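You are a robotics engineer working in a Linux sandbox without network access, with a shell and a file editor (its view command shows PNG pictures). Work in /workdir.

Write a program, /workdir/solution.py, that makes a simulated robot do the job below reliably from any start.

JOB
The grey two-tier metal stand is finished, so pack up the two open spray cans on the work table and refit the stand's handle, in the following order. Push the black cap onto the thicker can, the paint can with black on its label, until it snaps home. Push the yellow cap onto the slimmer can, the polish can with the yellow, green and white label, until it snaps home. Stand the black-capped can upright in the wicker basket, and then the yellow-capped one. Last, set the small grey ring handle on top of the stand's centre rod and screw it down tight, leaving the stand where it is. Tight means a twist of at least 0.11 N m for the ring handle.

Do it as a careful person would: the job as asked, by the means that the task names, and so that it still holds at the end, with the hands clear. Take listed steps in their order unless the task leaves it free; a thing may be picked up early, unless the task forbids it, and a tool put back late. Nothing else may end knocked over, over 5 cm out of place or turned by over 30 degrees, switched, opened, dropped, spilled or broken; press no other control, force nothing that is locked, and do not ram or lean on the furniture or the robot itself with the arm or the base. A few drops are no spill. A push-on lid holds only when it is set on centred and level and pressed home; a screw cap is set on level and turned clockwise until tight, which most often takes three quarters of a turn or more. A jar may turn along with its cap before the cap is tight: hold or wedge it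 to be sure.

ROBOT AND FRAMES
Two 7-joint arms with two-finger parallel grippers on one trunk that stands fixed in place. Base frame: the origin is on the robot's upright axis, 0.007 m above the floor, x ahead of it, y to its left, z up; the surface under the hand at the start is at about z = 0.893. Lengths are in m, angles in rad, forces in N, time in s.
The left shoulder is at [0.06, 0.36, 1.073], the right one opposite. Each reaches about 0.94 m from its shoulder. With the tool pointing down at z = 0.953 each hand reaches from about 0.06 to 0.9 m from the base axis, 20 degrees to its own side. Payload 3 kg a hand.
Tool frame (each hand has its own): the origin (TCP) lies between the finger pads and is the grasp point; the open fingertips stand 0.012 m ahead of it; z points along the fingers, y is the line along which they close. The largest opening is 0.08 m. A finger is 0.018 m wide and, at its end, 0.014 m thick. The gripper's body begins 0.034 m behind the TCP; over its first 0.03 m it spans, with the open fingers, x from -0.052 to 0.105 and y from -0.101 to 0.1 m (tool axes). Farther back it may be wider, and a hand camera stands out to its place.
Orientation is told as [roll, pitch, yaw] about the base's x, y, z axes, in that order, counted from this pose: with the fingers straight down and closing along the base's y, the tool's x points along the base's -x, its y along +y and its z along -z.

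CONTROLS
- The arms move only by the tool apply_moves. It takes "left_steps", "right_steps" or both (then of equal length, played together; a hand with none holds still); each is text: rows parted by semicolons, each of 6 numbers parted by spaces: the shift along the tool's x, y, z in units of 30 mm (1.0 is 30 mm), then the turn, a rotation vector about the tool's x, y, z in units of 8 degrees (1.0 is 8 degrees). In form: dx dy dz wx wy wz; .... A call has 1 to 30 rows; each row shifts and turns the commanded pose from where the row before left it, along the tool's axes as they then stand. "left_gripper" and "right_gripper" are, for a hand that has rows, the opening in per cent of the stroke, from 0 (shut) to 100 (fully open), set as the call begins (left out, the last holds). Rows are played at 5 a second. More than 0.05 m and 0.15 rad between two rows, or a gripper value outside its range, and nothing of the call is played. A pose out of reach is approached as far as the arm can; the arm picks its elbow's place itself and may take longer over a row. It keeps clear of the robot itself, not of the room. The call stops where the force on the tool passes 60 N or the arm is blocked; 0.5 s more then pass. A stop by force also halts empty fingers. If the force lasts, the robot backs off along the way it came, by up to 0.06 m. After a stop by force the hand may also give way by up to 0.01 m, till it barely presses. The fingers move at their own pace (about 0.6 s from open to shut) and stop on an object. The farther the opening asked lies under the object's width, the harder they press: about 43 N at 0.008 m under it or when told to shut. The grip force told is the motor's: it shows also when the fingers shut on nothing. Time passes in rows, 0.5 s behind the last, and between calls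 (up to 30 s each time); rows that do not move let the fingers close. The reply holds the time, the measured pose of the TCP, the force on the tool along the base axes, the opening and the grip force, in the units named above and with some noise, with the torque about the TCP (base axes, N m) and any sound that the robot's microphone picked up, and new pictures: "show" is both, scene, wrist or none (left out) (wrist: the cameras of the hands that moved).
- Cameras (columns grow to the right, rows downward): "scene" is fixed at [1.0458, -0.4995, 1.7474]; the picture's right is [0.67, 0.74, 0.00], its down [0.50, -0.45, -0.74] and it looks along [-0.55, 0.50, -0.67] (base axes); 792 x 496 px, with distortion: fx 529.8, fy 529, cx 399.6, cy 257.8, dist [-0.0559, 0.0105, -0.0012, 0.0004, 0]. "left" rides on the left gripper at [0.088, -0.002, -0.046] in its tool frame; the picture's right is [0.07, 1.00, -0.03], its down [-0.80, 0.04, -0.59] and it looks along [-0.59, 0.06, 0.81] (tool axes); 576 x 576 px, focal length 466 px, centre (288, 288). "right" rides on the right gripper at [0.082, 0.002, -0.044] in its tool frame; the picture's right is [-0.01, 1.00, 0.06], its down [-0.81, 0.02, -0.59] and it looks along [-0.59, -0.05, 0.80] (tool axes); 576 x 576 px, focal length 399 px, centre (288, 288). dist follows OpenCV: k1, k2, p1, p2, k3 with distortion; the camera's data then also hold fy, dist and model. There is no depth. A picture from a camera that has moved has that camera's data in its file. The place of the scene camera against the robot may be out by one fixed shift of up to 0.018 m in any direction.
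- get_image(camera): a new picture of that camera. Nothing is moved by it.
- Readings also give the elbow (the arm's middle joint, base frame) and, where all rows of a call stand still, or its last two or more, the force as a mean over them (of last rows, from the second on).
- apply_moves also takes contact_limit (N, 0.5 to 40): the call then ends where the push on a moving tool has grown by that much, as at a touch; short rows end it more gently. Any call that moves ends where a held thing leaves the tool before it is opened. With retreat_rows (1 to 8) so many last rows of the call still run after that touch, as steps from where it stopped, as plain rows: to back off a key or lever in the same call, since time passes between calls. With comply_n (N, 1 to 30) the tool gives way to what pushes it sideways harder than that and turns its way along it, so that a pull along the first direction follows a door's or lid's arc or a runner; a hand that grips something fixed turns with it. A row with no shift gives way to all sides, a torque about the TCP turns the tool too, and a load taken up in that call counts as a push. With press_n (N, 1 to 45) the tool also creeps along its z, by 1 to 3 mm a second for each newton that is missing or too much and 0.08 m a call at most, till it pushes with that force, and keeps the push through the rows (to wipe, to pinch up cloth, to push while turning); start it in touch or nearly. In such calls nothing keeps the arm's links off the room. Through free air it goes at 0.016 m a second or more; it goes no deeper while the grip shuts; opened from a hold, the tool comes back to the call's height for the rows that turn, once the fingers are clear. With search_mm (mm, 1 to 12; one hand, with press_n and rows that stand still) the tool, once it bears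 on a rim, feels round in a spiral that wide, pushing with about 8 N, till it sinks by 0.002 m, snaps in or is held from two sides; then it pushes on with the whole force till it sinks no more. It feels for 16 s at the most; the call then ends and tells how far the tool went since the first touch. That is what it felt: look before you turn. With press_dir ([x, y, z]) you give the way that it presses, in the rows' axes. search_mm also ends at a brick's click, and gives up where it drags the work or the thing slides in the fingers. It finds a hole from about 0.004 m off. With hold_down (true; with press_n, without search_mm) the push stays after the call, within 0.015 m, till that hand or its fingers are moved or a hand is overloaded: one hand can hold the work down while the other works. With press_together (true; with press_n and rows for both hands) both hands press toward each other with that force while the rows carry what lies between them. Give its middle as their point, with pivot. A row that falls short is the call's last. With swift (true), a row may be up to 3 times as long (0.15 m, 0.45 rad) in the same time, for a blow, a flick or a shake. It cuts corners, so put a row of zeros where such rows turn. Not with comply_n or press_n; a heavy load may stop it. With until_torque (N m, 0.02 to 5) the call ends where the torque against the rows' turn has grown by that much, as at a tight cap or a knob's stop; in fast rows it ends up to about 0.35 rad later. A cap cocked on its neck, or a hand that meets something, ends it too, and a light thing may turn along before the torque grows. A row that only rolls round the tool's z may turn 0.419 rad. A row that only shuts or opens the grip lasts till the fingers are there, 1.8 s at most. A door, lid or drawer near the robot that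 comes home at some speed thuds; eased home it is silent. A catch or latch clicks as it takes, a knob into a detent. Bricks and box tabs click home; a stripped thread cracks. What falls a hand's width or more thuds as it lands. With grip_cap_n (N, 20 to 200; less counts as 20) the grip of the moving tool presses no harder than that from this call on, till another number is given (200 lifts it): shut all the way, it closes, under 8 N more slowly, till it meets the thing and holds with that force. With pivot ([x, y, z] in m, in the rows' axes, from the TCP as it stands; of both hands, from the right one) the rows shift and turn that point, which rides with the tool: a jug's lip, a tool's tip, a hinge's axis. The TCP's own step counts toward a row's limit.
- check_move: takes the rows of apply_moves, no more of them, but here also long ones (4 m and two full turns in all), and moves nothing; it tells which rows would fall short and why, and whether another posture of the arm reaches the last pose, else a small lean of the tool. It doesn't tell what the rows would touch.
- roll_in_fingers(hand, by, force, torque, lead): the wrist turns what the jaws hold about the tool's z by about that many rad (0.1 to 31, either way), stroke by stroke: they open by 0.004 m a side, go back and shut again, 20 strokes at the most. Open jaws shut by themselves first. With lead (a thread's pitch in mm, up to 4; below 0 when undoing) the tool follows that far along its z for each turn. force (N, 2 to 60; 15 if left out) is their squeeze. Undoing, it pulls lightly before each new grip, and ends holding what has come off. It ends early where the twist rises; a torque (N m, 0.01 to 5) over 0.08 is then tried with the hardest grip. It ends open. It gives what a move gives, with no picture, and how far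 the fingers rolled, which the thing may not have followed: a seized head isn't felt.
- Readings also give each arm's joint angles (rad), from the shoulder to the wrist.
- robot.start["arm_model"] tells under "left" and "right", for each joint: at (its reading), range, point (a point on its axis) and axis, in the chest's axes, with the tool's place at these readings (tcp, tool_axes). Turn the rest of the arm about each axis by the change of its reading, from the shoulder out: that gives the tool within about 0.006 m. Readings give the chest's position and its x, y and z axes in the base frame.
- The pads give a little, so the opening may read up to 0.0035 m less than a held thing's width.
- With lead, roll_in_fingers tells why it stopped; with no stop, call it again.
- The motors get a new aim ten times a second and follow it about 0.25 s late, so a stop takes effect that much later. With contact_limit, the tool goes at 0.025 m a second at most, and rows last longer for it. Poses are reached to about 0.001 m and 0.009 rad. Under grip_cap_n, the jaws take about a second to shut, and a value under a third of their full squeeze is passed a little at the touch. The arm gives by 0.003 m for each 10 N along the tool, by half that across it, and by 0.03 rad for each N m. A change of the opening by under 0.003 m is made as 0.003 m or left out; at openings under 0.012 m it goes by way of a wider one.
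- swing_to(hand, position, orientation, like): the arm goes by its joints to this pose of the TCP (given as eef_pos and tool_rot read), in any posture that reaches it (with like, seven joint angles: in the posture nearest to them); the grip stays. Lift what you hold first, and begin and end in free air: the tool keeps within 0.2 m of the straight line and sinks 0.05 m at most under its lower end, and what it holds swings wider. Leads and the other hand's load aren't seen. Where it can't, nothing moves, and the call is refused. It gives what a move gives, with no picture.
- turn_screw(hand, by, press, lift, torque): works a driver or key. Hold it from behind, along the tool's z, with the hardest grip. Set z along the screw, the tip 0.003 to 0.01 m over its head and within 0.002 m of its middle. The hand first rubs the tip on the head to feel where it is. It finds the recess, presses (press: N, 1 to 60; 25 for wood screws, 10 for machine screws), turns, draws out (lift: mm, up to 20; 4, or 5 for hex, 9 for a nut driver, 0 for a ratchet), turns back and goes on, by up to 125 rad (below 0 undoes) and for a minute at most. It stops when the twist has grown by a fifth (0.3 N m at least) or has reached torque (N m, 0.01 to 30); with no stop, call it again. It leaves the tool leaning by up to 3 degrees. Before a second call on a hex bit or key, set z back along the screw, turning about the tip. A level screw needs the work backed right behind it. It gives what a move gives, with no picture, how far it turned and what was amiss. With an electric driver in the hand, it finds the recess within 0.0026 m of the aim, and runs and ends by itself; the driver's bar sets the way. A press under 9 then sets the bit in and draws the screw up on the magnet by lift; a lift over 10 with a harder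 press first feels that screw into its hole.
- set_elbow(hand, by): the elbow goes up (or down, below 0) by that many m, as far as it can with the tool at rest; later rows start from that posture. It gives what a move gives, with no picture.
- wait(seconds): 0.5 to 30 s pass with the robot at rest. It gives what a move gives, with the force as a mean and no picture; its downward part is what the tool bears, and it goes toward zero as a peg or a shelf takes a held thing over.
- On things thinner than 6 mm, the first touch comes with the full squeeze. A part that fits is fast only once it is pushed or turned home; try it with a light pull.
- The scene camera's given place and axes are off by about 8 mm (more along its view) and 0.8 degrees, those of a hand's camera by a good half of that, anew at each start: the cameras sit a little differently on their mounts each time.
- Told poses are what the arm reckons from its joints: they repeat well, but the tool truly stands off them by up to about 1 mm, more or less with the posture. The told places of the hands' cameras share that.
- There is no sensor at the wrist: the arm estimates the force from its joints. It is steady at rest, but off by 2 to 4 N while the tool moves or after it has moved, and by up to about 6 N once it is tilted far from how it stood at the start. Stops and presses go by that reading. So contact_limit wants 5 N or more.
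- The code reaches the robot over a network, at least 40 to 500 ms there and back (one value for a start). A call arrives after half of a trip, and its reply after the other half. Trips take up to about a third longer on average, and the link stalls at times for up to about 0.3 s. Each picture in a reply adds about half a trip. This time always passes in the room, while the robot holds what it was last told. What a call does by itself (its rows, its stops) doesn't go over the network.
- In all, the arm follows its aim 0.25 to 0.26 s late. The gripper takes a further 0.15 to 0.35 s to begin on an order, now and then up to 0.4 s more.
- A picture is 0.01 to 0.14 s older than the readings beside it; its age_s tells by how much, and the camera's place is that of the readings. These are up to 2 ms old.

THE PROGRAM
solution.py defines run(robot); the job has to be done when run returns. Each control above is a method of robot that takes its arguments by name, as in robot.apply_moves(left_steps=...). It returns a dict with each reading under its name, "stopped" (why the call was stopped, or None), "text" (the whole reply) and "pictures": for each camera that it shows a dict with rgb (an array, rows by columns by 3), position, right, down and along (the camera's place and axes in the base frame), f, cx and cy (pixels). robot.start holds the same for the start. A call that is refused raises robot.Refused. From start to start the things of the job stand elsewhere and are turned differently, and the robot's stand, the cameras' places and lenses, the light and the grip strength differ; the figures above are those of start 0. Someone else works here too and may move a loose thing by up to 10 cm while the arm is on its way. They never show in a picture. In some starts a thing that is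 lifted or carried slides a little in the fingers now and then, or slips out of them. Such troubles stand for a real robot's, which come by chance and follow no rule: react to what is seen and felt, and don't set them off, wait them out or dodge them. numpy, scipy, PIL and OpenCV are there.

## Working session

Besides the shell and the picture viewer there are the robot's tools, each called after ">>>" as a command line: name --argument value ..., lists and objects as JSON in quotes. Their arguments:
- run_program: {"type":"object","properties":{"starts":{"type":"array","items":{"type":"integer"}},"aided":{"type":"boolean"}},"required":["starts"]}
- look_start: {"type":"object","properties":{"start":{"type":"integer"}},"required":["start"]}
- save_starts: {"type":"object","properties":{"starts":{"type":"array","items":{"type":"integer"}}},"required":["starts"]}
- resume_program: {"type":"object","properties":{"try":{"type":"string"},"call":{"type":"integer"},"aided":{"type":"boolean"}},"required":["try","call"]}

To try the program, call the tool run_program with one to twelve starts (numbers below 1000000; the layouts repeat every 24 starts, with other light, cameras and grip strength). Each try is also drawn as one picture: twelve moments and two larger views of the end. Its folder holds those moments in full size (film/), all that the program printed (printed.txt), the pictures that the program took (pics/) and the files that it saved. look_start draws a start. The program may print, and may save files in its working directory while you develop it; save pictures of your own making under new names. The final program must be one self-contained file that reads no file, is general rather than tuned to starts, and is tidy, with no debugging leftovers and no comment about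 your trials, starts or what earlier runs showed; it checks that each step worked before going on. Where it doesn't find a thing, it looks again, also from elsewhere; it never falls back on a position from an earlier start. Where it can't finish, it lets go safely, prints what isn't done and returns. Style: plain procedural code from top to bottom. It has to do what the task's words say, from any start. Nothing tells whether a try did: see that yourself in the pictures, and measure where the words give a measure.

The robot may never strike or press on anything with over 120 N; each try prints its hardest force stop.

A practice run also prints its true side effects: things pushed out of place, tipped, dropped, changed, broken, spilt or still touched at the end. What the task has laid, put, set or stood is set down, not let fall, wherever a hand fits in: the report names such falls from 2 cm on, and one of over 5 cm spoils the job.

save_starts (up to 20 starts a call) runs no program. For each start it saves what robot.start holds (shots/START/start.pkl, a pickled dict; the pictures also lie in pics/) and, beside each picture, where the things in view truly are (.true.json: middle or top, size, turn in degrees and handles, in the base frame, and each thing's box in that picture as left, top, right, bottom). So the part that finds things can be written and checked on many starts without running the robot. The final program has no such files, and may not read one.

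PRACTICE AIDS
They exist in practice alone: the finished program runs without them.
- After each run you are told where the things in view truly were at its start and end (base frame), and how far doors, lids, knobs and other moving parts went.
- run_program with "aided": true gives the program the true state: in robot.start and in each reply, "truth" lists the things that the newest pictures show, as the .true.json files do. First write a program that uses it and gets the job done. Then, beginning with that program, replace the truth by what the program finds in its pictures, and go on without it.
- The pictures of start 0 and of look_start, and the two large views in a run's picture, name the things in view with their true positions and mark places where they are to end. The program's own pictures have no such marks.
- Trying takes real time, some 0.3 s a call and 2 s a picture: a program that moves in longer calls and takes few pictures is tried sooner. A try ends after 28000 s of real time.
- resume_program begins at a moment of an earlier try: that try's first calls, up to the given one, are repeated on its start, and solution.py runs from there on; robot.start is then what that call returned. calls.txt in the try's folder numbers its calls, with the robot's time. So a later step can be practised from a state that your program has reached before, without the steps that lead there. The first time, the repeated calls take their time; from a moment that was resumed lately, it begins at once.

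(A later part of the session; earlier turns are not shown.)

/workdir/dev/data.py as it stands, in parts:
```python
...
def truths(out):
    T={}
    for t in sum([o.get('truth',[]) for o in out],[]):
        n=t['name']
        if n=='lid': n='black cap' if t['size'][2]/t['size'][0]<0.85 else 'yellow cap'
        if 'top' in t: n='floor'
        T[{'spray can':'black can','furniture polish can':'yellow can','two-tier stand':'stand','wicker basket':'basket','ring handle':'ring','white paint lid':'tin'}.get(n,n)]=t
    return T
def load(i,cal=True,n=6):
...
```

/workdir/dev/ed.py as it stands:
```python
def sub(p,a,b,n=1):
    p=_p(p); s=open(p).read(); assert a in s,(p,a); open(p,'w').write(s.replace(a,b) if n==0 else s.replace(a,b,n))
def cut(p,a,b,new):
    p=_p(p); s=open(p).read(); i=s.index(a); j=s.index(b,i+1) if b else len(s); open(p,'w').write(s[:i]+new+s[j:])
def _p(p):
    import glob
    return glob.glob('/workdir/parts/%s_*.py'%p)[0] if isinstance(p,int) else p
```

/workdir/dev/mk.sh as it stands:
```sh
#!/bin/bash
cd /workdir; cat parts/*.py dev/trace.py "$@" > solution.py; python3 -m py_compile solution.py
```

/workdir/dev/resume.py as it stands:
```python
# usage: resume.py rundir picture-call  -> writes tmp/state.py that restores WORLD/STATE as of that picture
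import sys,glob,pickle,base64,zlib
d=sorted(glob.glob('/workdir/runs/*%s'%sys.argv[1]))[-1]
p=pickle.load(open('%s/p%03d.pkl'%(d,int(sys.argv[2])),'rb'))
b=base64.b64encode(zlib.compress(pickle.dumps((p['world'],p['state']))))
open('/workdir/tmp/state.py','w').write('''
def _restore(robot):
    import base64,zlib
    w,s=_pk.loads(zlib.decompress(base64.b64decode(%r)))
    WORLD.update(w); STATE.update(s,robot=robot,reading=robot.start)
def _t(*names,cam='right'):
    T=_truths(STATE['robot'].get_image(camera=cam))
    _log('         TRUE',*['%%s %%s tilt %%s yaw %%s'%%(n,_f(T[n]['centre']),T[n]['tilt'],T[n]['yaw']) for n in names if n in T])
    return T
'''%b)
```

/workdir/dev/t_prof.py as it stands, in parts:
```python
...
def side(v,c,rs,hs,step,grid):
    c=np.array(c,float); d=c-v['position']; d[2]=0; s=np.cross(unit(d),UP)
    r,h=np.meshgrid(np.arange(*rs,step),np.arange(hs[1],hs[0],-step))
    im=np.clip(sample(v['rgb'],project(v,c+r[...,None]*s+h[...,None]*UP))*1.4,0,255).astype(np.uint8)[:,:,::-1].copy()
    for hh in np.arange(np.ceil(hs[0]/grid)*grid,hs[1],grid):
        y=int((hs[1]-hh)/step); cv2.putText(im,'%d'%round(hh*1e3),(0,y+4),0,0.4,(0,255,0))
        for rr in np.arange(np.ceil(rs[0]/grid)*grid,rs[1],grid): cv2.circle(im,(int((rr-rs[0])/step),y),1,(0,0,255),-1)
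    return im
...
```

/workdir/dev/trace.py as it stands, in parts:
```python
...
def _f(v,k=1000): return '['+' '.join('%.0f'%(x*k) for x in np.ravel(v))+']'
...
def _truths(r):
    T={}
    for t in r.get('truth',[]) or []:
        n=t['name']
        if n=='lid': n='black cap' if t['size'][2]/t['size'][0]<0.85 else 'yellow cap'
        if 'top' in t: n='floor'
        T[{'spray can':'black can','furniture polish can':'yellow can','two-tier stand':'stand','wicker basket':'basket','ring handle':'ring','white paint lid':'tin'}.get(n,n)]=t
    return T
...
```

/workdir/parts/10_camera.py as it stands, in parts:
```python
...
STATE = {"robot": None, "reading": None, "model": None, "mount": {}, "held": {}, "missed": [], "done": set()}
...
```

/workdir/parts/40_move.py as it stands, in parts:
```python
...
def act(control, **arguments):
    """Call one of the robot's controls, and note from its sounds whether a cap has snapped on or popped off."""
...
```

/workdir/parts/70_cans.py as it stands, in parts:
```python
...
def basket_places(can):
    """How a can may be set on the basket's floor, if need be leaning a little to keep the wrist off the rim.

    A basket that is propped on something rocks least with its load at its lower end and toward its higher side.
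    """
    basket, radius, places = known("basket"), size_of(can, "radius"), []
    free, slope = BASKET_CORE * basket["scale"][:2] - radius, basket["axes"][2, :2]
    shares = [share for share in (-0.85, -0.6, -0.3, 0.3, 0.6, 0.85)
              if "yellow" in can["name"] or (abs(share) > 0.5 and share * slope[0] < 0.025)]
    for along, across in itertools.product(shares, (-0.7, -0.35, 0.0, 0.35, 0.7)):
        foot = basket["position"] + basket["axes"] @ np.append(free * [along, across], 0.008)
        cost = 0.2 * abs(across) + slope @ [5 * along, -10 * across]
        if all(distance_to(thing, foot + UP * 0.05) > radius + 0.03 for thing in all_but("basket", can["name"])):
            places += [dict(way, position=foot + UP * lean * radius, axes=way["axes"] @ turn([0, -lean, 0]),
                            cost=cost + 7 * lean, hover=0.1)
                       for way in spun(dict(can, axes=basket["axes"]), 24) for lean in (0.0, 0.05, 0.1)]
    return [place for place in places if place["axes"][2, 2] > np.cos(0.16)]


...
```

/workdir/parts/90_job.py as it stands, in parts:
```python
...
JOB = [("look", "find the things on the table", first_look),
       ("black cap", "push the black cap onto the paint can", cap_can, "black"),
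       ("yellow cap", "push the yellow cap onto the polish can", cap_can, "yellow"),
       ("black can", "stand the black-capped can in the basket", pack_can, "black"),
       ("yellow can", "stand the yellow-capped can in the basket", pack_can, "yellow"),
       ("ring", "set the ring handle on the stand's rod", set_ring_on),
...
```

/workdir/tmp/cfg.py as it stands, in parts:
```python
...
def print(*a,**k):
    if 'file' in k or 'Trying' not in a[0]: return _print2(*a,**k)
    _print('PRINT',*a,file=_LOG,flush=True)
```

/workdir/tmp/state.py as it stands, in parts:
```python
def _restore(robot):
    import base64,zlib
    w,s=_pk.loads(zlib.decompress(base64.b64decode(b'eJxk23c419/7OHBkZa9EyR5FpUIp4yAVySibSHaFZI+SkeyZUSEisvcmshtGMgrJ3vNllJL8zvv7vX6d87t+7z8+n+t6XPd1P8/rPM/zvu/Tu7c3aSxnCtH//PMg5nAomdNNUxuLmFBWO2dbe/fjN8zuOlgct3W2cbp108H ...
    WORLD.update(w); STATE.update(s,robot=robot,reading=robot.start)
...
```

View /workdir/runs/045_start119/film.png

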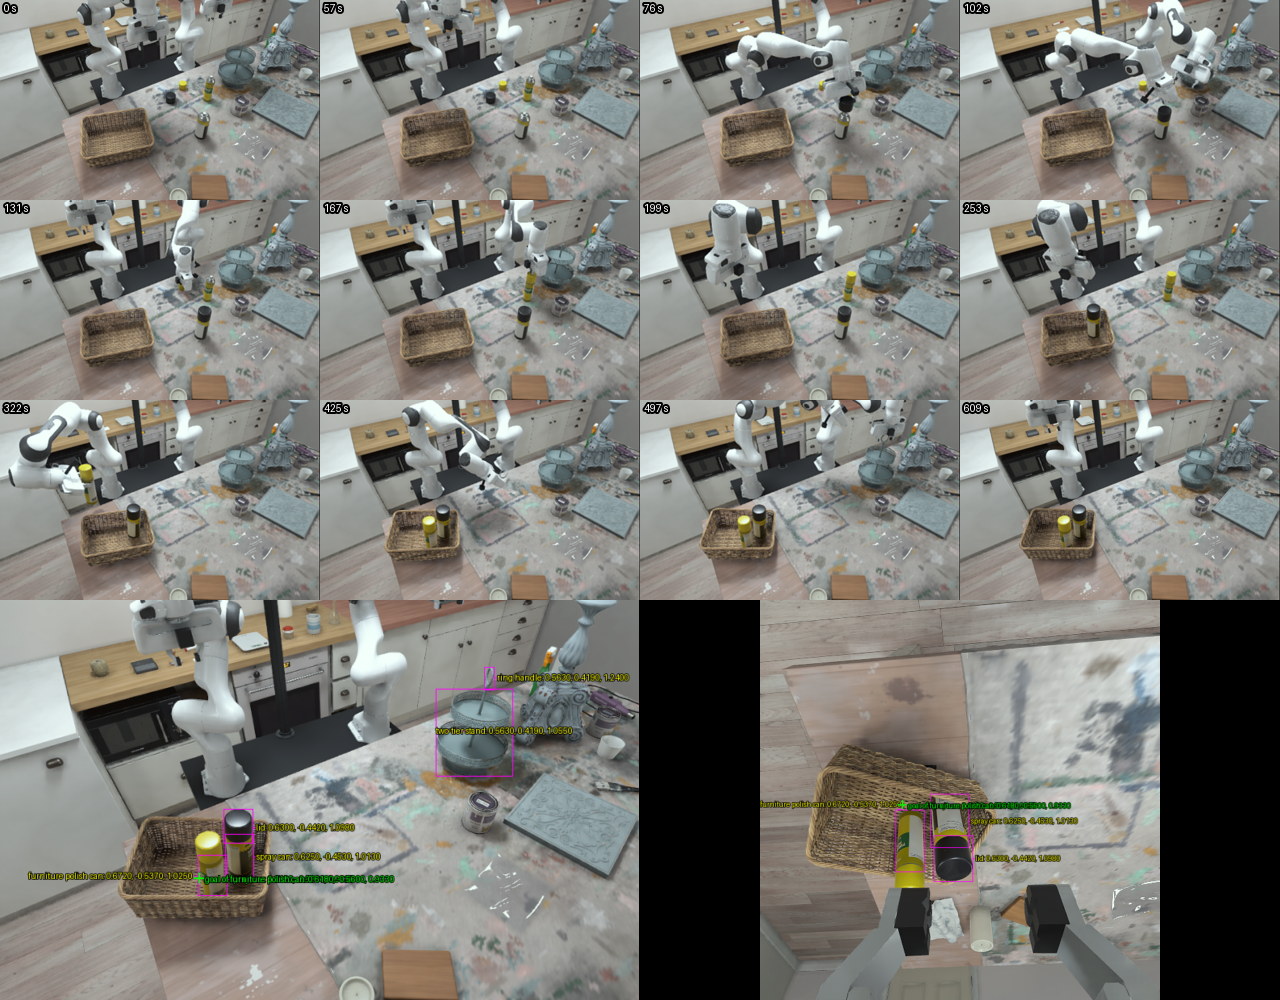

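```bash
cd /workdir/dev; cat > t_creep.py <<'EOF'
from pv import *
import os,re
out=[]
for d in sorted(glob.glob('/workdir/runs/0[234]*')):
    F=sorted(glob.glob(d+'/p*.pkl'))
    if len(F)<20: continue
    r=pickle.load(open(F[2],'rb'))['reading']
    if 'truth' not in r: continue
    T=truths([r])
    if 'basket' not in T or T['basket']['tilt']<2: continue
    ser=[]
    for f in F[2:]:
        r=pickle.load(open(f,'rb'))['reading']; ser.append((r['t'],int(f[-7:-4]),r['truth']))
    out.append((os.path.basename(d),ser))
pickle.dump(out,open('/workdir/tmp/creep.pkl','wb')); print(len(out))
print(out[0][1][0][2][:30])
EOF
python3 t_creep.py | cut -c1-2500
```

```text
27
[{'name': 'spray can', 'centre': [0.833, -0.074, 0.997], 'size': [0.068, 0.068, 0.184], 'yaw': 140.0, 'tilt': 0, 'foot_top_z': [0.905, 1.09]}, {'name': 'furniture polish can', 'centre': [0.624, 0.134, 1.002], 'size': [0.057, 0.057, 0.194], 'yaw': 23.0, 'tilt': 0, 'foot_top_z': [0.905, 1.1]}, {'name': 'wicker basket', 'top': [0.672, -0.492, 0.93], 'size': [0.282, 0.194], 'yaw': 77.0}, {'name': 'two-tier stand', 'centre': [0.563, 0.419, 1.055], 'size': [0.242, 0.242, 0.3], 'yaw': 97.0, 'tilt': 0, 'foot_top_z': [0.905, 1.205]}, {'name': 'white paint lid', 'centre': [0.808, 0.234, 1.002], 'size': [0.083, 0.083, 0.004], 'yaw': 85.0, 'tilt': 0, 'foot_top_z': [1.0, 1.004]}, {'name': 'wicker basket', 'centre': [0.676, -0.488, 0.983], 'size': [0.336, 0.253, 0.121], 'yaw': 77.0, 'tilt': 6, 'foot_top_z': [0.902, 1.064]}]
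```

```bash
cd /workdir/dev; cat > t_creep2.py <<'EOF'
import pickle,numpy as np
for name,ser in sorted(pickle.load(open('/workdir/tmp/creep.pkl','rb')),key=lambda a:int(a[0].split('start')[1])%24):
    T={}; b0=None; s=[]; last=None
    for t,n,tr in ser:
        for x in tr: T['floor' if 'top' in x else x['name']]=x
        if 'floor' not in T: continue
        b=np.array(T['floor']['top']); y=np.radians(T['floor']['yaw']); R=np.array([[np.cos(y),-np.sin(y)],[np.sin(y),np.cos(y)]])
        up=(np.array(T['basket']['centre'])-b); up=up[:2]@R/up[2]
        if b0 is None: b0=b; print('\nL%d'%(int(name.split('start')[1])%24),name,b,T['floor']['yaw'],'up',np.round(up,2),end=': ')
        cans=[]
        for c in('spray can','furniture polish can'):
            if c in T:
                q=(np.array(T[c]['centre'])-b)[:2]@R
                if abs(q[0])<0.14 and abs(q[1])<0.1 and T[c]['centre'][2]<b[2]+0.13: cans.append(c[0]+str(np.round(q*1000).astype(int)))
        d=np.round((b-b0)[:2]@R*1000).astype(int)
        if last is None or len(cans)!=last[0] or np.abs(d-last[1]).max()>4 or t==ser[-1][0]:
            if last is not None: print('| t%.0f'%t,d,'T%s'%T['basket']['tilt'],*(cans if len(cans)!=last[0] else []),end=' ')
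            last=(len(cans),d)
EOF
python3 t_creep2.py | sed 's/  */ /g; s/\[ /[/g' | cut -c1-420
```

```text
Traceback (most recent call last):
  File "/workdir/dev/t_creep2.py", line 8, in <module>
    up=(np.array(T['basket']['centre'])-b); up=up[:2]@R/up[2]
                 ~^^^^^^^^^^
KeyError: 'basket'
```

```bash
cd /workdir/dev; sed -i "s/T\['basket'\]/T['wicker basket']/g; s/if 'floor' not in T:/if 'floor' not in T or 'wicker basket' not in T:/" t_creep2.py; python3 t_creep2.py | sed 's/  */ /g; s/\[ /[/g' | cut -c1-420
```

```text
L2 027_start50 [0.649 -0.576 0.936] 55.0 up [0.1 -0.03]: | t306 [1 1] T7 s[106 39] | t395 [1 1] T6 s[104 35] f[-91 -3] | t509 [1 1] T6 
L2 030_start50 [0.649 -0.576 0.936] 55.0 up [0.1 -0.03]: | t313 [0 -3] T11 s[-62 -16] | t346 [0 -3] T11 
L2 031_start50 [0.649 -0.576 0.936] 55.0 up [0.1 -0.03]: | t354 [1 1] T7 s[104 38] | t440 [1 1] T6 s[102 35] f[39 -49] | t569 [1 1] T6 
L2 034_start74 [0.649 -0.576 0.936] 55.0 up [0.1 -0.03]: | t319 [0 0] T6 
L2 037_start98 [0.648 -0.576 0.936] 56.0 up [0.09 -0.04]: | t356 [0 0] T7 s[107 37] | t454 [0 0] T7 s[108 38] f[48 -40] | t590 [0 0] T7 
L2 041_start26 [0.649 -0.575 0.936] 55.0 up [0.09 -0.04]: | t325 [0 0] T7 s[108 39] | t439 [0 0] T7 s[108 39] f[46 -43] | t600 [0 0] T7 
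L8 036_start80 [0.68 -0.476 0.933] 102.0 up [0.08 -0.04]: | t332 [0 0] T6 s[110 -5] | t424 [0 0] T6 s[110 -6] f[-29 -26] | t543 [0 0] T6 
L8 041_start32 [0.68 -0.477 0.933] 102.0 up [0.1 -0.04]: | t319 [0 1] T7 s[112 1] | t408 [0 1] T7 s[112 1] f[-26 -21] | t1102 [0 1] T7 
L8 042_start104 [0.68 -0.476 0.933] 102.0 up [0.08 -0.04]: | t263 [0 0] T7 s[110 2] | t355 [0 0] T6 s[108 -1] f[-30 -23] | t452 [0 0] T6 
L8 042_start56 [0.68 -0.476 0.933] 103.0 up [0.08 -0.04]: | t310 [0 0] T6 s[107 -4] | t398 [0 0] T6 s[107 -5] f[-29 -27] | t514 [0 0] T6 
L12 031_start60 [0.579 -0.587 0.916] 73.0 up [0.09 -0.05]: | t260 [0 0] T7 s[120 45] | t341 [0 0] T7 s[120 45] f[98 -41] | t401 [-107 100] T7 | t573 [-107 100] T7 
L12 033_start60 [0.579 -0.587 0.916] 73.0 up [0.09 -0.05]: | t258 [0 0] T7 s[114 43] | t342 [0 0] T7 s[114 43] f[42 -1] | t478 [0 0] T7 
L12 036_start84 [0.58 -0.586 0.916] 73.0 up [0.09 -0.05]: | t282 [0 0] T7 s[95 37] | t370 [0 0] T7 s[95 37] f[42 -39] | t547 [0 0] T7 
L12 040_start12 [0.58 -0.587 0.916] 72.0 up [0.09 -0.05]: | t254 [1 0] T7 s[96 38] | t330 [1 1] T7 s[96 38] f[41 -40] | t459 [1 1] T7 
L13 033_start61 [0.647 -0.562 0.922] 77.0 up [0.1 -0.05]: | t329 [-28 -26] T6 | t393 [-28 -26] T6 
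L13 036_start85 [0.647 -0.562 0.922] 76.0 up [0.1 -0.05]: | t324 [1 0] T7 s[109 35] | t407 [1 0] T7 s[109 35] f[42 -42] | t508 [1 0] T7 
L13 040_start13 [0.647 -0.562 0.922] 77.0 up [0.09 -0.05]: | t422 [1 1] T7 s[96 33] | t509 [1 1] T7 s[96 33] f[-18 -23] | t613 [1 1] T7 
L14 033_start62 [0.621 -0.65 0.924] 86.0 up [0.09 -0.05]: | t295 [1 1] T7 s[96 -1] | t635 [1 1] T7 
L14 036_start86 [0.621 -0.65 0.924] 86.0 up [0.11 -0.05]: | t299 [1 0] T6 s[95 -5] | t395 [1 0] T6 s[93 -7] f[-22 -27] | t539 [1 0] T6 
L14 040_start14 [0.619 -0.652 0.924] 86.0 up [0.09 -0.05]: | t441 [0 1] T7 s[103 0] | t807 [1 1] T7 s[103 0] f[-19 -21] | t977 [1 1] T7 
L18 033_start66 [0.603 -0.575 0.921] 95.0 up [0.09 -0.03]: | t572 [0 1] T6 s[107 38] | t592 [0 1] T6 
L18 037_start90 [0.603 -0.574 0.921] 95.0 up [0.09 -0.05]: | t262 [-6 -3] T5 | t424 [-6 -2] T6 s[112 41] | t523 [-6 -2] T6 s[112 41] f[46 -39] | t685 [-6 -2] T6 
L18 040_start18 [0.603 -0.575 0.921] 95.0 up [0.09 -0.05]: | t387 [0 0] T6 s[113 37] | t463 [0 0] T6 s[113 37] f[45 -21] | t585 [0 0] T6 
L23 024_start47 [0.672 -0.492 0.93 ] 77.0 up [0.09 -0.06]: | t242 [1 0] T7 s[88 33] | t327 [-2 1] T7 s[125 38] f[-48 0] | t343 [-12 4] T7 | t487 [-15 4] T7 
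L23 034_start71 [0.672 -0.492 0.93 ] 77.0 up [0.09 -0.04]: | t546 [-1 0] T6 s[64 -42] | t699 [-1 0] T6 s[64 -42] f[-25 35] | t719 [-1 0] T6 
L23 037_start95 [0.672 -0.492 0.93 ] 77.0 up [0.09 -0.06]: | t263 [1 0] T7 s[115 35] | t366 [-8 12] T7 s[123 47] f[54 -18] | t377 [-11 20] T7 | t488 [-12 23] T7 
L23 041_start23 [0.672 -0.491 0.93 ] 77.0 up [0.09 -0.06]: | t250 [0 0] T7 s[101 41] | t335 [-14 4] T7 s[102 40] f[40 -41] | t345 [-20 5] T7 | t434 [-20 5] T7 
```

```bash
cd /workdir/dev; cat > t_creep3.py <<'EOF'
import pickle,numpy as np,sys
for name,ser in pickle.load(open('/workdir/tmp/creep.pkl','rb')):
    if not any(name.endswith(a) for a in sys.argv[1:]): continue
    T={}; last=None; print(name)
    for t,n,tr in ser:
        for x in tr: T['floor' if 'top' in x else x['name']]=x
        if 'wicker basket' not in T: continue
        B=T['wicker basket']; b=np.array(T['floor']['top']); y=np.radians(T['floor']['yaw']); R=np.array([[np.cos(y),-np.sin(y)],[np.sin(y),np.cos(y)]])
        s='%s y%s up%s %s'%(np.round(b*1000).astype(int),T['floor']['yaw'],np.round((np.array(B['centre'])-b)[:2]@R/0.053,2),B['foot_top_z'])
        for c in('spray can','furniture polish can'):
            q=(np.array(T[c]['centre'])-b)[:2]@R
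            if abs(q[0])<0.14 and abs(q[1])<0.1: s+=' %s%s z%.3f T%s y%s'%(c[0],np.round(q*1000).astype(int),T[c]['centre'][2],T[c]['tilt'],T[c]['yaw'])
        if s!=last: print(n,'t%.0f'%t,s); last=s
    print([x for x in T.values() if 'scrap' in x['name']])
EOF
python3 t_creep3.py 041_start23 037_start95 034_start71 036_start85 | sed 's/  */ /g; s/\[ /[/g' | cut -c1-200
```

```text
034_start71
3 t8 [672 -492 930] y77.0 up[0.09 -0.04] [0.902, 1.064]
182 t400 [672 -493 930] y77.0 up[0.1 -0.03] [0.902, 1.064]
185 t404 [672 -493 930] y77.0 up[0.09 -0.04] [0.902, 1.064]
231 t514 [672 -493 930] y77.0 up[0.09 -0.04] [0.902, 1.064] s[62 -45] z1.116 T7 y136.0
244 t546 [672 -493 930] y77.0 up[0.09 -0.04] [0.902, 1.064] s[64 -42] z1.015 T6 y136.0
300 t673 [672 -493 930] y77.0 up[0.09 -0.04] [0.902, 1.064] s[64 -42] z1.015 T6 y136.0 f[-26 37] z1.113 T5 y-26.0
312 t699 [672 -493 930] y77.0 up[0.09 -0.04] [0.902, 1.064] s[64 -42] z1.015 T6 y136.0 f[-25 35] z1.032 T6 y-26.0
[{'name': 'plastic scraper', 'centre': [0.617, -0.523, 0.919], 'size': [0.158, 0.112, 0.027], 'yaw': 87.0, 'tilt': 1, 'foot_top_z': [0.904, 0.933]}]
036_start85
3 t7 [647 -562 922] y76.0 up[0.11 -0.05] [0.892, 1.065]
123 t298 [647 -562 922] y76.0 up[0.11 -0.05] [0.892, 1.065] s[95 34] z1.108 T8 y-54.0
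135 t324 [647 -561 923] y76.0 up[0.14 -0. ] [0.893, 1.065] s[109 35] z1.006 T7 y-54.0
158 t381 [647 -561 923] y76.0 up[0.14 -0. ] [0.893, 1.065] s[109 35] z1.006 T7 y-54.0 f[43 -43] z1.110 T7 y-147.0
170 t407 [647 -561 923] y76.0 up[0.14 -0. ] [0.893, 1.065] s[109 35] z1.006 T7 y-54.0 f[42 -42] z1.015 T7 y-147.0
[{'name': 'plastic scraper', 'centre': [0.605, -0.576, 0.909], 'size': [0.158, 0.112, 0.027], 'yaw': 86.0, 'tilt': 1, 'foot_top_z': [0.894, 0.923]}]
037_start95
3 t8 [672 -492 930] y77.0 up[0.09 -0.06] [0.902, 1.064]
97 t237 [672 -492 930] y77.0 up[0.09 -0.06] [0.902, 1.064] s[89 32] z1.116 T6 y162.0
109 t263 [672 -491 931] y77.0 up[0.12 -0.01] [0.903, 1.064] s[115 35] z1.010 T7 y164.0
132 t340 [672 -491 931] y77.0 up[0.12 -0.01] [0.903, 1.064] s[115 35] z1.010 T7 y164.0 f[40 -23] z1.124 T7 y-6.0
144 t366 [658 -496 931] y74.0 up[0.12 -0.01] [0.903, 1.064] s[123 47] z1.009 T7 y162.0 f[54 -18] z1.022 T7 y-8.0
148 t377 [650 -496 931] y72.0 up[0.12 -0. ] [0.903, 1.065] s[124 46] z1.009 T7 y159.0 f[64 -17] z1.021 T7 y-10.0
151 t381 [647 -496 931] y72.0 up[0.12 -0. ] [0.903, 1.065] s[124 43] z1.009 T7 y158.0 f[68 -17] z1.021 T7 y-11.0
154 t386 [646 -496 931] y71.0 up[0.12 0. ] [0.903, 1.065] s[123 45] z1.009 T7 y158.0 f[71 -16] z1.020 T7 y-11.0
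[{'name': 'plastic scraper', 'centre': [0.614, -0.525, 0.919], 'size': [0.158, 0.112, 0.027], 'yaw': 87.0, 'tilt': 1, 'foot_top_z': [0.904, 0.933]}]
041_start23
3 t7 [672 -491 930] y77.0 up[0.09 -0.06] [0.902, 1.064]
96 t225 [672 -491 930] y77.0 up[0.09 -0.06] [0.902, 1.064] s[88 33] z1.114 T6 y155.0
108 t250 [672 -491 931] y77.0 up[0.12 -0.01] [0.903, 1.064] s[101 41] z1.012 T7 y156.0
131 t308 [672 -491 931] y77.0 up[0.12 -0.01] [0.903, 1.064] s[101 41] z1.012 T7 y156.0 f[41 -41] z1.119 T6 y-6.0
144 t335 [665 -504 932] y76.0 up[0.12 -0.01] [0.903, 1.066] s[102 40] z1.012 T7 y154.0 f[40 -41] z1.025 T7 y-7.0
148 t345 [662 -509 932] y75.0 up[0.14 -0. ] [0.903, 1.066] s[103 41] z1.012 T7 y154.0 f[41 -41] z1.025 T7 y-8.0
[{'name': 'plastic scraper', 'centre': [0.614, -0.526, 0.919], 'size': [0.158, 0.112, 0.027], 'yaw': 86.0, 'tilt': 1, 'foot_top_z': [0.904, 0.933]}]
```

```bash
cd /workdir/dev; cp -r ../parts ../tmp/parts_045; grep -n "BASKET_CORE =" ../parts/*; cat > e_.py <<'EOF'
from ed import *
sub(70,'''    A basket that is propped on something rocks least with its load at its lower end and toward its higher side.
''','''    A basket that is propped on something keeps its seat if it is loaded on the diagonal through its lowest corner.
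''')
sub(70,'''        cost = 0.2 * abs(across) + slope @ [5 * along, -10 * across]
''','''        off_diagonal = abs(np.sign(slope) @ [along, -across])
        cost = 0.2 * abs(across) + 2 * slope[0] * along + 20 * np.linalg.norm(slope) * off_diagonal
''')
EOF
python3 e_.py; cd ..; python3 dev/resume.py 045_start119 85; cat > tmp/x.py <<'EOF'
_r3=run
def _b():
    T=_truths(STATE['robot'].get_image(camera='scene'))
    B=T['basket']; b=np.array(T['floor']['top']); y=np.radians(T['floor']['yaw']); R=np.array([[np.cos(y),-np.sin(y)],[np.sin(y),np.cos(y)]])
    print('t%.0f'%STATE['reading']['t'],_f(b),T['floor']['yaw'],_f((np.array(B['centre'])-b)[:2]@R/0.053,100),*[_f((np.array(T[c]['centre'])-b)[:2]@R) for c in('black can','yellow can') if c in T])
def _w():
    for k in range(3):
        _b(); act('wait',seconds=30)
    _b(); STATE['done'].add('w')
def run(robot):
    if '_restore' in globals(): _restore(robot)
    JOB[5:]=[('w','w',_w)]
    _r3(robot)
EOF
dev/mk.sh tmp/state.py tmp/x.py
```

```text
../parts/20_shapes.py:43:BASKET_CORE = np.array([0.14, 0.0825])
```

>>> resume_program --try "045_start119" --call 85 --aided true

```text
start 119: the program ran to its end; ended at 507 s after 94 calls; force stops 0; side effects: none; picture: runs/046_start119/film.png
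truly, at the start (base frame, m): spray can middle [0.833, -0.074, 0.997], turned 140.0 degrees; furniture polish can middle [0.624, 0.134, 1.002], turned 23.0 degrees; wicker basket top [0.672, -0.492, 0.93], turned 77.0 degrees; two-tier stand middle [0.563, 0.419, 1.055], turned 97.0 degrees; lid middle [0.514, -0.084, 0.932], turned 124.0 degrees
truly, at the end (base frame, m): spray can middle [0.726, -0.435, 1.015], turned 114.0 degrees; furniture polish can middle [0.652, -0.511, 1.031], turned -8.0 degrees; wicker basket top [0.672, -0.492, 0.93], turned 77.0 degrees; two-tier stand middle [0.563, 0.419, 1.055], turned 97.0 degrees; lid middle [0.658, -0.504, 1.122], turned 32.0 degrees
t396 [672 -492 930] 77.0 [11 -5] [68 -40] [-23 15]
t443 [672 -492 930] 77.0 [11 -5] [68 -40] [-23 15]
t474 [672 -492 930] 77.0 [11 -5] [68 -40] [-23 15]
t505 [672 -492 930] 77.0 [11 -5] [68 -40] [-23 15]
```

```bash
cd /workdir; dev/mk.sh
```

```text
(no output)
```

>>> run_program --starts '[122,128,132,133,134,138,143,146,156,162,167,191]' --aided true

```text
start 122: the program ran to its end; ended at 439 s after 174 calls; force stops 0; side effects: spray paint/cap on the floor; picture: runs/047_start122/film.png
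truly, at the start (base frame, m): spray can middle [0.905, -0.229, 1.0], turned -53.0 degrees; furniture polish can middle [0.891, -0.093, 1.006], turned 41.0 degrees; wicker basket top [0.649, -0.576, 0.936], turned 55.0 degrees; two-tier stand middle [0.649, 0.356, 1.057], turned 100.0 degrees
truly, at the end (base frame, m): spray can middle [0.906, -0.228, 1.0], turned -53.0 degrees; furniture polish can middle [0.892, -0.095, 1.006], turned 40.0 degrees; wicker basket top [0.649, -0.576, 0.936], turned 55.0 degrees; two-tier stand middle [0.649, 0.356, 1.057], turned 100.0 degrees
Trying again, since the black capped can slipped out of the fingers.
Trying again, since the black cap has come off its can.
Giving up, since the black cap was not found.
Not done: push the black cap onto the paint can.
Not done: stand the black-capped can in the basket.
Not done: stand the yellow-capped can in the basket.
Not done: set the ring handle on the stand's rod.
Not done: screw the ring handle down tight.

start 128: the program ran to its end; ended at 691 s after 276 calls; force stops 0; side effects: none; picture: runs/047_start128/film.png
truly, at the start (base frame, m): spray can middle [0.748, -0.087, 0.989], turned 13.0 degrees; furniture polish can middle [0.86, 0.019, 1.005], turned -81.0 degrees; wicker basket top [0.68, -0.476, 0.933], turned 102.0 degrees; two-tier stand middle [0.557, 0.446, 1.055], turned 10.0 degrees; lid middle [0.562, 0.111, 0.932], turned 135.0 degrees
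truly, at the end (base frame, m): spray can middle [0.687, -0.394, 1.009], turned -26.0 degrees; furniture polish can middle [0.69, -0.502, 1.035], turned -77.0 degrees; wicker basket top [0.68, -0.476, 0.933], turned 102.0 degrees; two-tier stand middle [0.563, 0.452, 1.055], turned 12.0 degrees; ring handle middle [0.563, 0.452, 1.24], turned -30.0 degrees

start 132: the program ran to its end; ended at 673 s after 274 calls; force stops 0; side effects: none; picture: runs/047_start132/film.png
truly, at the start (base frame, m): spray can middle [0.881, -0.223, 0.976], turned 12.0 degrees; furniture polish can middle [0.687, 0.069, 0.989], turned 179.0 degrees; wicker basket top [0.58, -0.586, 0.916], turned 73.0 degrees; two-tier stand middle [0.687, 0.245, 1.041], turned -9.0 degrees
truly, at the end (base frame, m): spray can middle [0.644, -0.529, 0.993], turned -34.0 degrees; furniture polish can middle [0.558, -0.603, 1.018], turned 164.0 degrees; wicker basket top [0.58, -0.586, 0.916], turned 73.0 degrees; two-tier stand middle [0.687, 0.242, 1.041], turned -9.0 degrees; lid middle [0.565, -0.597, 1.11], turned 85.0 degrees; ring handle middle [0.687, 0.242, 1.226], turned -46.0 degrees

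start 133: the program ran to its end; ended at 611 s after 260 calls; force stops 0; side effects: none; picture: runs/047_start133/film.png
truly, at the start (base frame, m): spray can middle [0.896, 0.044, 0.992], turned -4.0 degrees; furniture polish can middle [0.71, 0.105, 0.992], turned -115.0 degrees; wicker basket top [0.647, -0.561, 0.922], turned 76.0 degrees; two-tier stand middle [0.632, 0.359, 1.045], turned -2.0 degrees; lid middle [0.565, 0.103, 0.921], turned 59.0 degrees; ring handle middle [0.492, 0.182, 0.901], turned 142.0 degrees
truly, at the end (base frame, m): spray can middle [0.707, -0.504, 1.011], turned -123.0 degrees; furniture polish can middle [0.629, -0.575, 1.022], turned -120.0 degrees; wicker basket top [0.647, -0.561, 0.922], turned 76.0 degrees; two-tier stand middle [0.635, 0.361, 1.045], turned -5.0 degrees; ring handle middle [0.635, 0.361, 1.231], turned -41.0 degrees; lid middle [0.635, -0.568, 1.112], turned 56.0 degrees

start 134: the program ran to its end; ended at 678 s after 306 calls; force stops 2, the hardest at 66 N; side effects: none; picture: runs/047_start134/film.png
truly, at the start (base frame, m): spray can middle [0.972, -0.248, 0.986], turned -48.0 degrees; furniture polish can middle [0.809, 0.014, 0.997], turned 105.0 degrees; wicker basket top [0.62, -0.65, 0.924], turned 86.0 degrees; two-tier stand middle [0.643, 0.297, 1.047], turned -5.0 degrees
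truly, at the end (base frame, m): spray can middle [0.673, -0.558, 1.002], turned -12.0 degrees; furniture polish can middle [0.602, -0.669, 1.028], turned 88.0 degrees; wicker basket top [0.62, -0.65, 0.924], turned 86.0 degrees; two-tier stand middle [0.646, 0.294, 1.047], turned -7.0 degrees; ring handle middle [0.646, 0.294, 1.232], turned -43.0 degrees
Trying again, since the right hand did not reach its place.
Trying again, since the right hand did not reach its place.
Trying again, since the right hand did not reach its place.

start 138: the program ran to its end; ended at 739 s after 279 calls; force stops 0; side effects: none; picture: runs/047_start138/film.png
truly, at the start (base frame, m): spray can middle [0.616, -0.03, 0.981], turned 170.0 degrees; furniture polish can middle [0.896, -0.127, 0.994], turned 82.0 degrees; wicker basket top [0.603, -0.574, 0.921], turned 95.0 degrees; two-tier stand middle [0.591, 0.302, 1.045], turned 98.0 degrees
truly, at the end (base frame, m): spray can middle [0.638, -0.497, 0.999], turned 87.0 degrees; furniture polish can middle [0.589, -0.605, 1.023], turned 86.0 degrees; wicker basket top [0.603, -0.574, 0.921], turned 95.0 degrees; two-tier stand middle [0.587, 0.303, 1.045], turned 96.0 degrees; ring handle middle [0.587, 0.303, 1.231], turned -41.0 degrees; lid middle [0.592, -0.597, 1.116], turned -166.0 degrees; lid middle [0.641, -0.49, 1.079], turned 1.0 degrees

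start 143: the program ran to its end; ended at 607 s after 250 calls; force stops 0; side effects: none; picture: runs/047_start143/film.png
truly, at the start (base frame, m): spray can middle [0.833, -0.074, 0.997], turned 140.0 degrees; furniture polish can middle [0.624, 0.134, 1.002], turned 23.0 degrees; wicker basket top [0.672, -0.492, 0.93], turned 77.0 degrees; two-tier stand middle [0.563, 0.419, 1.055], turned 97.0 degrees; lid middle [0.448, 0.053, 0.931], turned 61.0 degrees; ring handle middle [0.435, 0.218, 0.911], turned 62.0 degrees
truly, at the end (base frame, m): spray can middle [0.726, -0.438, 1.015], turned 105.0 degrees; furniture polish can middle [0.652, -0.513, 1.031], turned -4.0 degrees; wicker basket top [0.672, -0.492, 0.93], turned 77.0 degrees; two-tier stand middle [0.563, 0.418, 1.055], turned 97.0 degrees; ring handle middle [0.563, 0.418, 1.24], turned -33.0 degrees; lid middle [0.657, -0.506, 1.122], turned 34.0 degrees

start 146: the program ran to its end; ended at 839 s after 323 calls; force stops 0; side effects: none; picture: runs/047_start146/film.png
truly, at the start (base frame, m): spray can middle [0.906, -0.229, 1.0], turned -53.0 degrees; furniture polish can middle [0.891, -0.093, 1.006], turned 41.0 degrees; wicker basket top [0.647, -0.576, 0.936], turned 56.0 degrees; two-tier stand middle [0.648, 0.356, 1.057], turned 100.0 degrees
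truly, at the end (base frame, m): spray can middle [0.753, -0.507, 1.016], turned -70.0 degrees; furniture polish can middle [0.618, -0.586, 1.039], turned 76.0 degrees; wicker basket top [0.647, -0.576, 0.936], turned 56.0 degrees; two-tier stand middle [0.649, 0.357, 1.057], turned 100.0 degrees; ring handle middle [0.649, 0.357, 1.242], turned -39.0 degrees; lid middle [0.626, -0.58, 1.133], turned 22.0 degrees

start 156: the program ran to its end; ended at 660 s after 273 calls; force stops 0; side effects: none; picture: runs/047_start156/film.png
truly, at the start (base frame, m): spray can middle [0.881, -0.223, 0.976], turned 12.0 degrees; furniture polish can middle [0.687, 0.069, 0.989], turned 179.0 degrees; wicker basket top [0.58, -0.586, 0.916], turned 73.0 degrees; two-tier stand middle [0.687, 0.245, 1.041], turned -9.0 degrees; lid middle [0.475, 0.039, 0.917], turned 97.0 degrees; ring handle middle [0.499, 0.151, 0.897], turned 31.0 degrees; lid middle [0.519, -0.158, 0.915], turned 50.0 degrees
truly, at the end (base frame, m): spray can middle [0.64, -0.535, 0.994], turned -33.0 degrees; furniture polish can middle [0.559, -0.606, 1.018], turned 172.0 degrees; wicker basket top [0.58, -0.586, 0.916], turned 73.0 degrees; two-tier stand middle [0.689, 0.245, 1.041], turned -10.0 degrees; lid middle [0.565, -0.6, 1.11], turned 90.0 degrees; ring handle middle [0.689, 0.245, 1.226], turned -47.0 degrees

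start 162: the program ran to its end; ended at 645 s after 270 calls; force stops 0; side effects: none; picture: runs/047_start162/film.png
truly, at the start (base frame, m): spray can middle [0.616, -0.03, 0.981], turned 170.0 degrees; furniture polish can middle [0.896, -0.127, 0.994], turned 82.0 degrees; wicker basket top [0.603, -0.574, 0.921], turned 95.0 degrees; two-tier stand middle [0.591, 0.302, 1.045], turned 98.0 degrees
truly, at the end (base frame, m): spray can middle [0.641, -0.49, 0.999], turned 86.0 degrees; furniture polish can middle [0.59, -0.604, 1.023], turned 84.0 degrees; wicker basket top [0.603, -0.573, 0.921], turned 95.0 degrees; two-tier stand middle [0.594, 0.301, 1.045], turned 96.0 degrees; ring handle middle [0.594, 0.301, 1.231], turned -41.0 degrees; lid middle [0.593, -0.596, 1.116], turned -168.0 degrees; lid middle [0.644, -0.483, 1.079], turned 1.0 degrees

start 167: the program ran to its end; ended at 890 s after 355 calls; force stops 0; side effects: spray paint tipped; picture: runs/047_start167/film.png
truly, at the start (base frame, m): spray can middle [0.833, -0.074, 0.997], turned 140.0 degrees; furniture polish can middle [0.624, 0.134, 1.002], turned 23.0 degrees; wicker basket top [0.672, -0.492, 0.93], turned 77.0 degrees; two-tier stand middle [0.563, 0.419, 1.055], turned 97.0 degrees; white paint lid middle [0.808, 0.234, 1.002], turned 85.0 degrees
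truly, at the end (base frame, m): spray can middle [0.727, -0.434, 1.036], turned 81.0 degrees; furniture polish can middle [0.661, -0.499, 1.029], turned -12.0 degrees; wicker basket top [0.672, -0.492, 0.93], turned 77.0 degrees; two-tier stand middle [0.565, 0.421, 1.055], turned 96.0 degrees; ring handle middle [0.565, 0.421, 1.24], turned 146.0 degrees; lid middle [0.667, -0.491, 1.12], turned 27.0 degrees
Trying again, since the black capped can slipped out of the fingers.
Trying again, since the ring slipped out of the fingers.

start 191: the program ran to its end; ended at 772 s after 324 calls; force stops 0; side effects: none; picture: runs/047_start191/film.png
truly, at the start (base frame, m): spray can middle [0.833, -0.074, 0.997], turned 140.0 degrees; furniture polish can middle [0.624, 0.134, 1.002], turned 23.0 degrees; wicker basket top [0.659, -0.502, 0.93], turned 82.0 degrees; two-tier stand middle [0.563, 0.419, 1.055], turned 97.0 degrees
truly, at the end (base frame, m): spray can middle [0.711, -0.419, 1.013], turned 102.0 degrees; furniture polish can middle [0.64, -0.525, 1.031], turned -28.0 degrees; wicker basket top [0.66, -0.504, 0.93], turned 83.0 degrees; two-tier stand middle [0.564, 0.419, 1.055], turned 97.0 degrees; ring handle middle [0.564, 0.419, 1.24], turned -32.0 degrees; lid middle [0.644, -0.517, 1.122], turned 10.0 degrees
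Trying again, since the yellow capped can slipped out of the fingers.
```

```bash
cd /workdir; cat > dev/at.sh <<'EOF'
#!/bin/bash
# usage: at.sh run pattern before after
f=$(ls -d /workdir/runs/*$1 | tail -1)/log.txt; n=$(grep -n -E "$2" $f | sed -n "${5:-1}p" | cut -d: -f1)
sed -n "$((n-$3)),$((n+$4))p" $f | if [ -z "$Q" ]; then sed 's/ q \[[^]]*\]//'; else cat; fi | sed 's/^ *//; s/-0\([] ]\)/0\1/g; s/go<go_by_stages<//; s/hand out of reach, approached as far as the arm can/OOR/' | grep -E -v "${X:-^$}" | cut -c1-${W:-190}
EOF
chmod +x dev/at.sh; dev/at.sh 047_start122 "slipped" 16 2; grep -E "snap|measure_load" runs/047_start122/log.txt | grep -E "heard|measure" | cut -c1-170; echo; Q=1 W=250 dev/at.sh 047_start134 "did not reach" 14 28
```

```text
83 t226 travel r [607 -608 1339] [-6 15 88] F [0 -1 -1] Tz0.08 w79.7
84 t227 look<measure_basket<set_in_basket r [607 -608 1339] [-6 15 88] F [0 -1 -1] Tz0.07 w79.7
86 t232 travel r [532 -555 1365] [1 1 2] F [1 1 0] Tz0.05 w79.7
87 t233 look<measure_basket<set_in_basket r [532 -555 1364] [1 1 2] F [1 1 0] Tz0.06 w79.7
remember: basket [648 -577 926] m1.00 s1.106 err[-0.3 -0.1 -1.3] tilt 6.0/6 
take black capped can r c7.4 t30 r c7.5 t30
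89 t241 travel r [871 -251 1173] [0 -30 29] F [2 0 -4] Tz0.09 w79.7
90 t242 look<take<take r [871 -251 1174] [0 -30 29] F [2 0 -4] Tz0.07 w79.7
remember: black capped can [906 -230 908] m0.96 s1.041 err[-1.3 -0.6 1.1] tilt 0.0/0 
91 t244 go<take<take r [876 -249 1161] [0 -30 32] F [0 0 -2] Tz0.23 w79.7
92 t247 take<take<make_room r [905 -230 1098] [0 -30 32] F [0 1 -2] Tz0.03 w79.7
93 t249 set_fingers<take<take r [906 -230 1098] [0 -30 32] F [0 0 -2] Tz0.09 w68.8
94 t250 go<take<take r [902 -231 1113] [0 -30 32] F [0 1 -2] Tz0.01 w68.8 heard: pop
96 t252 travel r [814 -184 1139] [0 -30 33] F [0 0 -2] Tz0.11 w0.0 heard: thud STOP 5 (right hand): the held thing left the tool
97 t254 check_load<go<go_by_stages r [814 -184 1139] [0 -30 33] F [1 0 -2] Tz0.17 w0.0
98 t255 set_fingers<check_load<go r [814 -184 1139] [0 -30 33] F [1 0 -3] Tz0.17 w80.0
PRINT Trying again, since the black capped can slipped out of the fingers.
99 t257 rise<look_round<known r [814 -184 1237] [0 -30 33] F [1 1 -3] Tz0.15 w80.0 heard: thud, thud
101 t263 travel r [646 -90 1309] [15 -2 -50] F [0 0 -2] Tz0.05 w80.0
      measure_load: [18.7 0.0 32.5] sup 0 | black cap [905 -230 1134] m-1.00 s1.041 err[-1.5 0.0 1.2] tilt 0.1/0 
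 36 t114 press<snap_cap<cap_can r [906 -230 1129] [-0 -32 10] F [3 1 25] Tz0.20 w0.0 q [3 8 -2 10 2 9 -1] heard: snap
      measure_load: [-26.3 0.0 26.3] sup 0 | yellow cap [890 -94 1145] m-1.00 s1.006 err[-0.1 0.3 0.7] tilt 0.1/0 
 70 t188 press<snap_cap<cap_can r [885 -93 1141] [-1 48 175] F [1 -0 45] Tz0.28 w0.0 q [3 7 1 11 -7 6 -23] heard: snap

93 t214 travel r [554 -731 1292] [-6 7 35] F [-2 -1 0] Tz0.24 w80.0 q [-8 2 2 13 -2 16 -12]
94 t215 look<measure_basket<set_in_basket r [554 -732 1292] [-6 7 36] F [-2 -1 0] Tz0.27 w80.0 q [-8 2 2 12 -2 16 -12]
remember: basket [622 -652 915] m1.00 s1.021 err[2.1 -0.7 -0.7] tilt 6.1/6 
take black capped can r c3.7 t-78 r c3.8 t-78
96 t228 travel r [510 -173 1133] [-12 75 96] F [0 0 2] Tz-0.09 w80.0 q [-10 -8 15 21 -5 13 -12]
97 t231 travel r [749 -216 1038] [0 78 108] F [-1 2 1] Tz0.06 w80.0 q [-19 -11 20 15 -4 11 -13]
98 t232 look<take<take r [750 -216 1038] [-1 78 108] F [0 2 1] Tz-0.14 w80.0 q [-19 -11 20 15 -4 11 -13]
remember: black capped can [777 -299 896] m0.80 s0.992 err[-0.6 1.3 -0.7] tilt 0.0/0 
99 t233 go<take<take r [750 -230 1035] [-1 78 111] F [0 2 1] Tz-0.05 w80.0 q [-19 -11 20 16 -5 10 -13]
100 t236 take<take<make_room r [776 -294 1020] [1 79 112] F [0 0 1] Tz0.18 w80.0 q [-20 -11 19 16 -5 9 -13]
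101 t238 set_fingers<take<take r [776 -294 1020] [1 78 112] F [0 1 1] Tz0.05 w65.1 q [-20 -11 19 16 -5 9 -13]
102 t239 go<take<take r [771 -293 1034] [1 78 112] F [0 2 -5] Tz-0.17 w65.1 q [-19 -11 19 16 -5 9 -13]
103 t241 raise_elbow<travel<hover r [771 -294 1034] [1 78 112] F [0 1 -5] Tz-0.13 w65.1 q [-24 -7 26 16 -12 13 -10] right OOR: row 1
105 t243 travel r [717 -252 1054] [-2 78 98] F [4 5 31] Tz-0.14 w65.4 q [-21 -8 24 15 -9 14 -11]
PRINT Trying again, since the right hand did not reach its place.
106 t244 raise_elbow<travel<hover r [718 -252 1054] [-2 78 98] F [4 4 28] Tz-0.18 w65.4 q [-24 -7 28 15 -11 16 -10] right OOR: row 1
108 t246 travel r [714 -252 1051] [-3 79 124] F [-1 3 4] Tz-0.16 w64.8 q [-21 -5 24 19 -14 10 -9] stops so far: 1, the hardest at 66 N STOP 7 (right hand): the force on the tool passed its limit at 66 N (the readings are from after the stop)
109 t248 check_load<go<go_by_stages r [714 -252 1051] [-3 80 125] F [0 2 5] Tz-0.08 w64.8 q [-21 -5 24 19 -14 10 -9] stops so far: 1, the hardest at 66 N
PRINT Trying again, since the right hand did not reach its place.
110 t249 raise_elbow<travel<hover r [714 -252 1051] [-3 80 125] F [0 2 4] Tz-0.10 w64.8 q [-22 -4 26 19 -14 11 -9] right OOR: row 1 stops so far: 1, the hardest at 66 N
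112 t251 travel r [712 -260 1051] [0 79 159] F [-6 0 33] Tz-0.21 w64.8 q [-21 -3 23 21 -22 7 -5] stops so far: 1, the hardest at 66 N
PRINT Trying again, since the right hand did not reach its place.
114 t254 travel r [718 -253 1048] [2 78 103] F [0 1 51] Tz0.67 w65.1 q [-21 -8 24 16 -9 14 -11] stops so far: 1, the hardest at 66 N
115 t255 touch_down<set_down<put_aside r [719 -254 1048] [2 78 103] F [-3 2 2] Tz0.17 w65.1 q [-21 -8 24 16 -8 14 -11] stops so far: 2, the hardest at 66 N STOP 1 (right hand): the force on the tool passed its limit at 63 N (the readings are from aft
116 t256 check_load<touch_down<set_down r [719 -254 1048] [2 78 103] F [-3 1 0] Tz0.13 w65.1 q [-21 -8 24 16 -8 14 -11] stops so far: 2, the hardest at 66 N
117 t257 touch_down<set_down<put_aside r [719 -254 1048] [2 78 103] F [-1 2 -3] Tz0.15 w65.1 q [-21 -8 24 16 -8 14 -11] stops so far: 2, the hardest at 66 N STOP 1 (right hand): touch
118 t258 check_load<touch_down<set_down r [720 -254 1048] [2 78 103] F [-2 1 -4] Tz0.13 w65.1 q [-21 -8 24 16 -8 14 -11] stops so far: 2, the hardest at 66 N
119 t259 touch_down<set_down<put_aside r [720 -254 1048] [2 78 103] F [-1 2 -3] Tz0.10 w65.1 q [-21 -8 24 16 -8 14 -11] stops so far: 2, the hardest at 66 N STOP 1 (right hand): touch
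120 t260 check_load<touch_down<set_down r [720 -254 1048] [1 78 103] F [-2 2 -4] Tz0.10 w65.1 q [-21 -8 24 16 -8 14 -11] stops so far: 2, the hardest at 66 N
remember: black capped can [720 -259 925] m-1.00 s0.992 err[-57.4 40.5 27.6] tilt 0.3/0 
121 t261 set_fingers<let_go<set_down r [720 -254 1048] [1 78 103] F [-2 2 1] Tz0.08 w80.0 q [-21 -8 24 16 -8 14 -11] stops so far: 2, the hardest at 66 N
122 t262 let_go<set_down<put_aside r [716 -235 1052] [2 78 103] F [0 2 1] Tz-0.15 w80.0 q [-21 -8 24 15 -8 14 -11] stops so far: 2, the hardest at 66 N
123 t264 let_go<set_down<put_aside r [704 -178 1064] [2 78 103] F [0 1 2] Tz-0.07 w80.0 q [-20 -8 24 14 -8 15 -11] stops so far: 2, the hardest at 66 N
remember: black capped can [718 -260 896] m-1.00 s0.992 err[-60.5 40.0 -0.7] tilt 0.0/0 
124 t265 look<set_down<put_aside r [704 -178 1064] [2 78 103] F [0 1 2] Tz-0.07 w80.0 q [-20 -8 24 14 -8 15 -11] stops so far: 2, the hardest at 66 N
remember: black capped can [720 -255 896] m0.90 s0.992 err[0.5 1.2 -0.7] tilt 0.0/0 
125 t266 raise_elbow<travel<point_camera r [704 -177 1065] [1 78 103] F [0 2 2] Tz0.02 w80.0 q [-23 -7 28 14 -10 17 -11] right OOR: row 1 stops so far: 2, the hardest at 66 N
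127 t273 travel r [616 -131 1091] [-41 23 34] F [-1 0 1] Tz0.16 w80.0 q [-18 -5 23 17 -4 15 -2] stops so far: 2, the hardest at 66 N
128 t280 travel r [594 -305 1178] [-1 5 -52] F [-1 0 1] Tz0.09 w80.0 q [-19 1 20 18 0 14 10] stops so far: 2, the hardest at 66 N
129 t282 travel r [559 -582 1317] [-1 5 -52] F [0 0 2] Tz0.05 w80.0 q [-15 3 13 13 -2 19 7] stops so far: 2, the hardest at 66 N
130 t283 look<measure_basket<set_in_basket r [559 -582 1316] [-1 5 -52] F [0 -1 1] Tz0.05 w80.0 q [-15 3 13 13 -2 19 7] stops so far: 2, the hardest at 66 N
132 t286 travel r [635 -582 1301] [-1 10 -112] F [-2 -1 0] Tz-0.03 w80.0 q [-11 5 10 11 -2 18 18] stops so far: 2, the hardest at 66 N
133 t287 look<measure_basket<set_in_basket r [635 -582 1301] [-1 10 -112] F [-2 -1 0] Tz-0.03 w80.0 q [-11 5 10 11 -2 18 18] stops so far: 2, the hardest at 66 N
```

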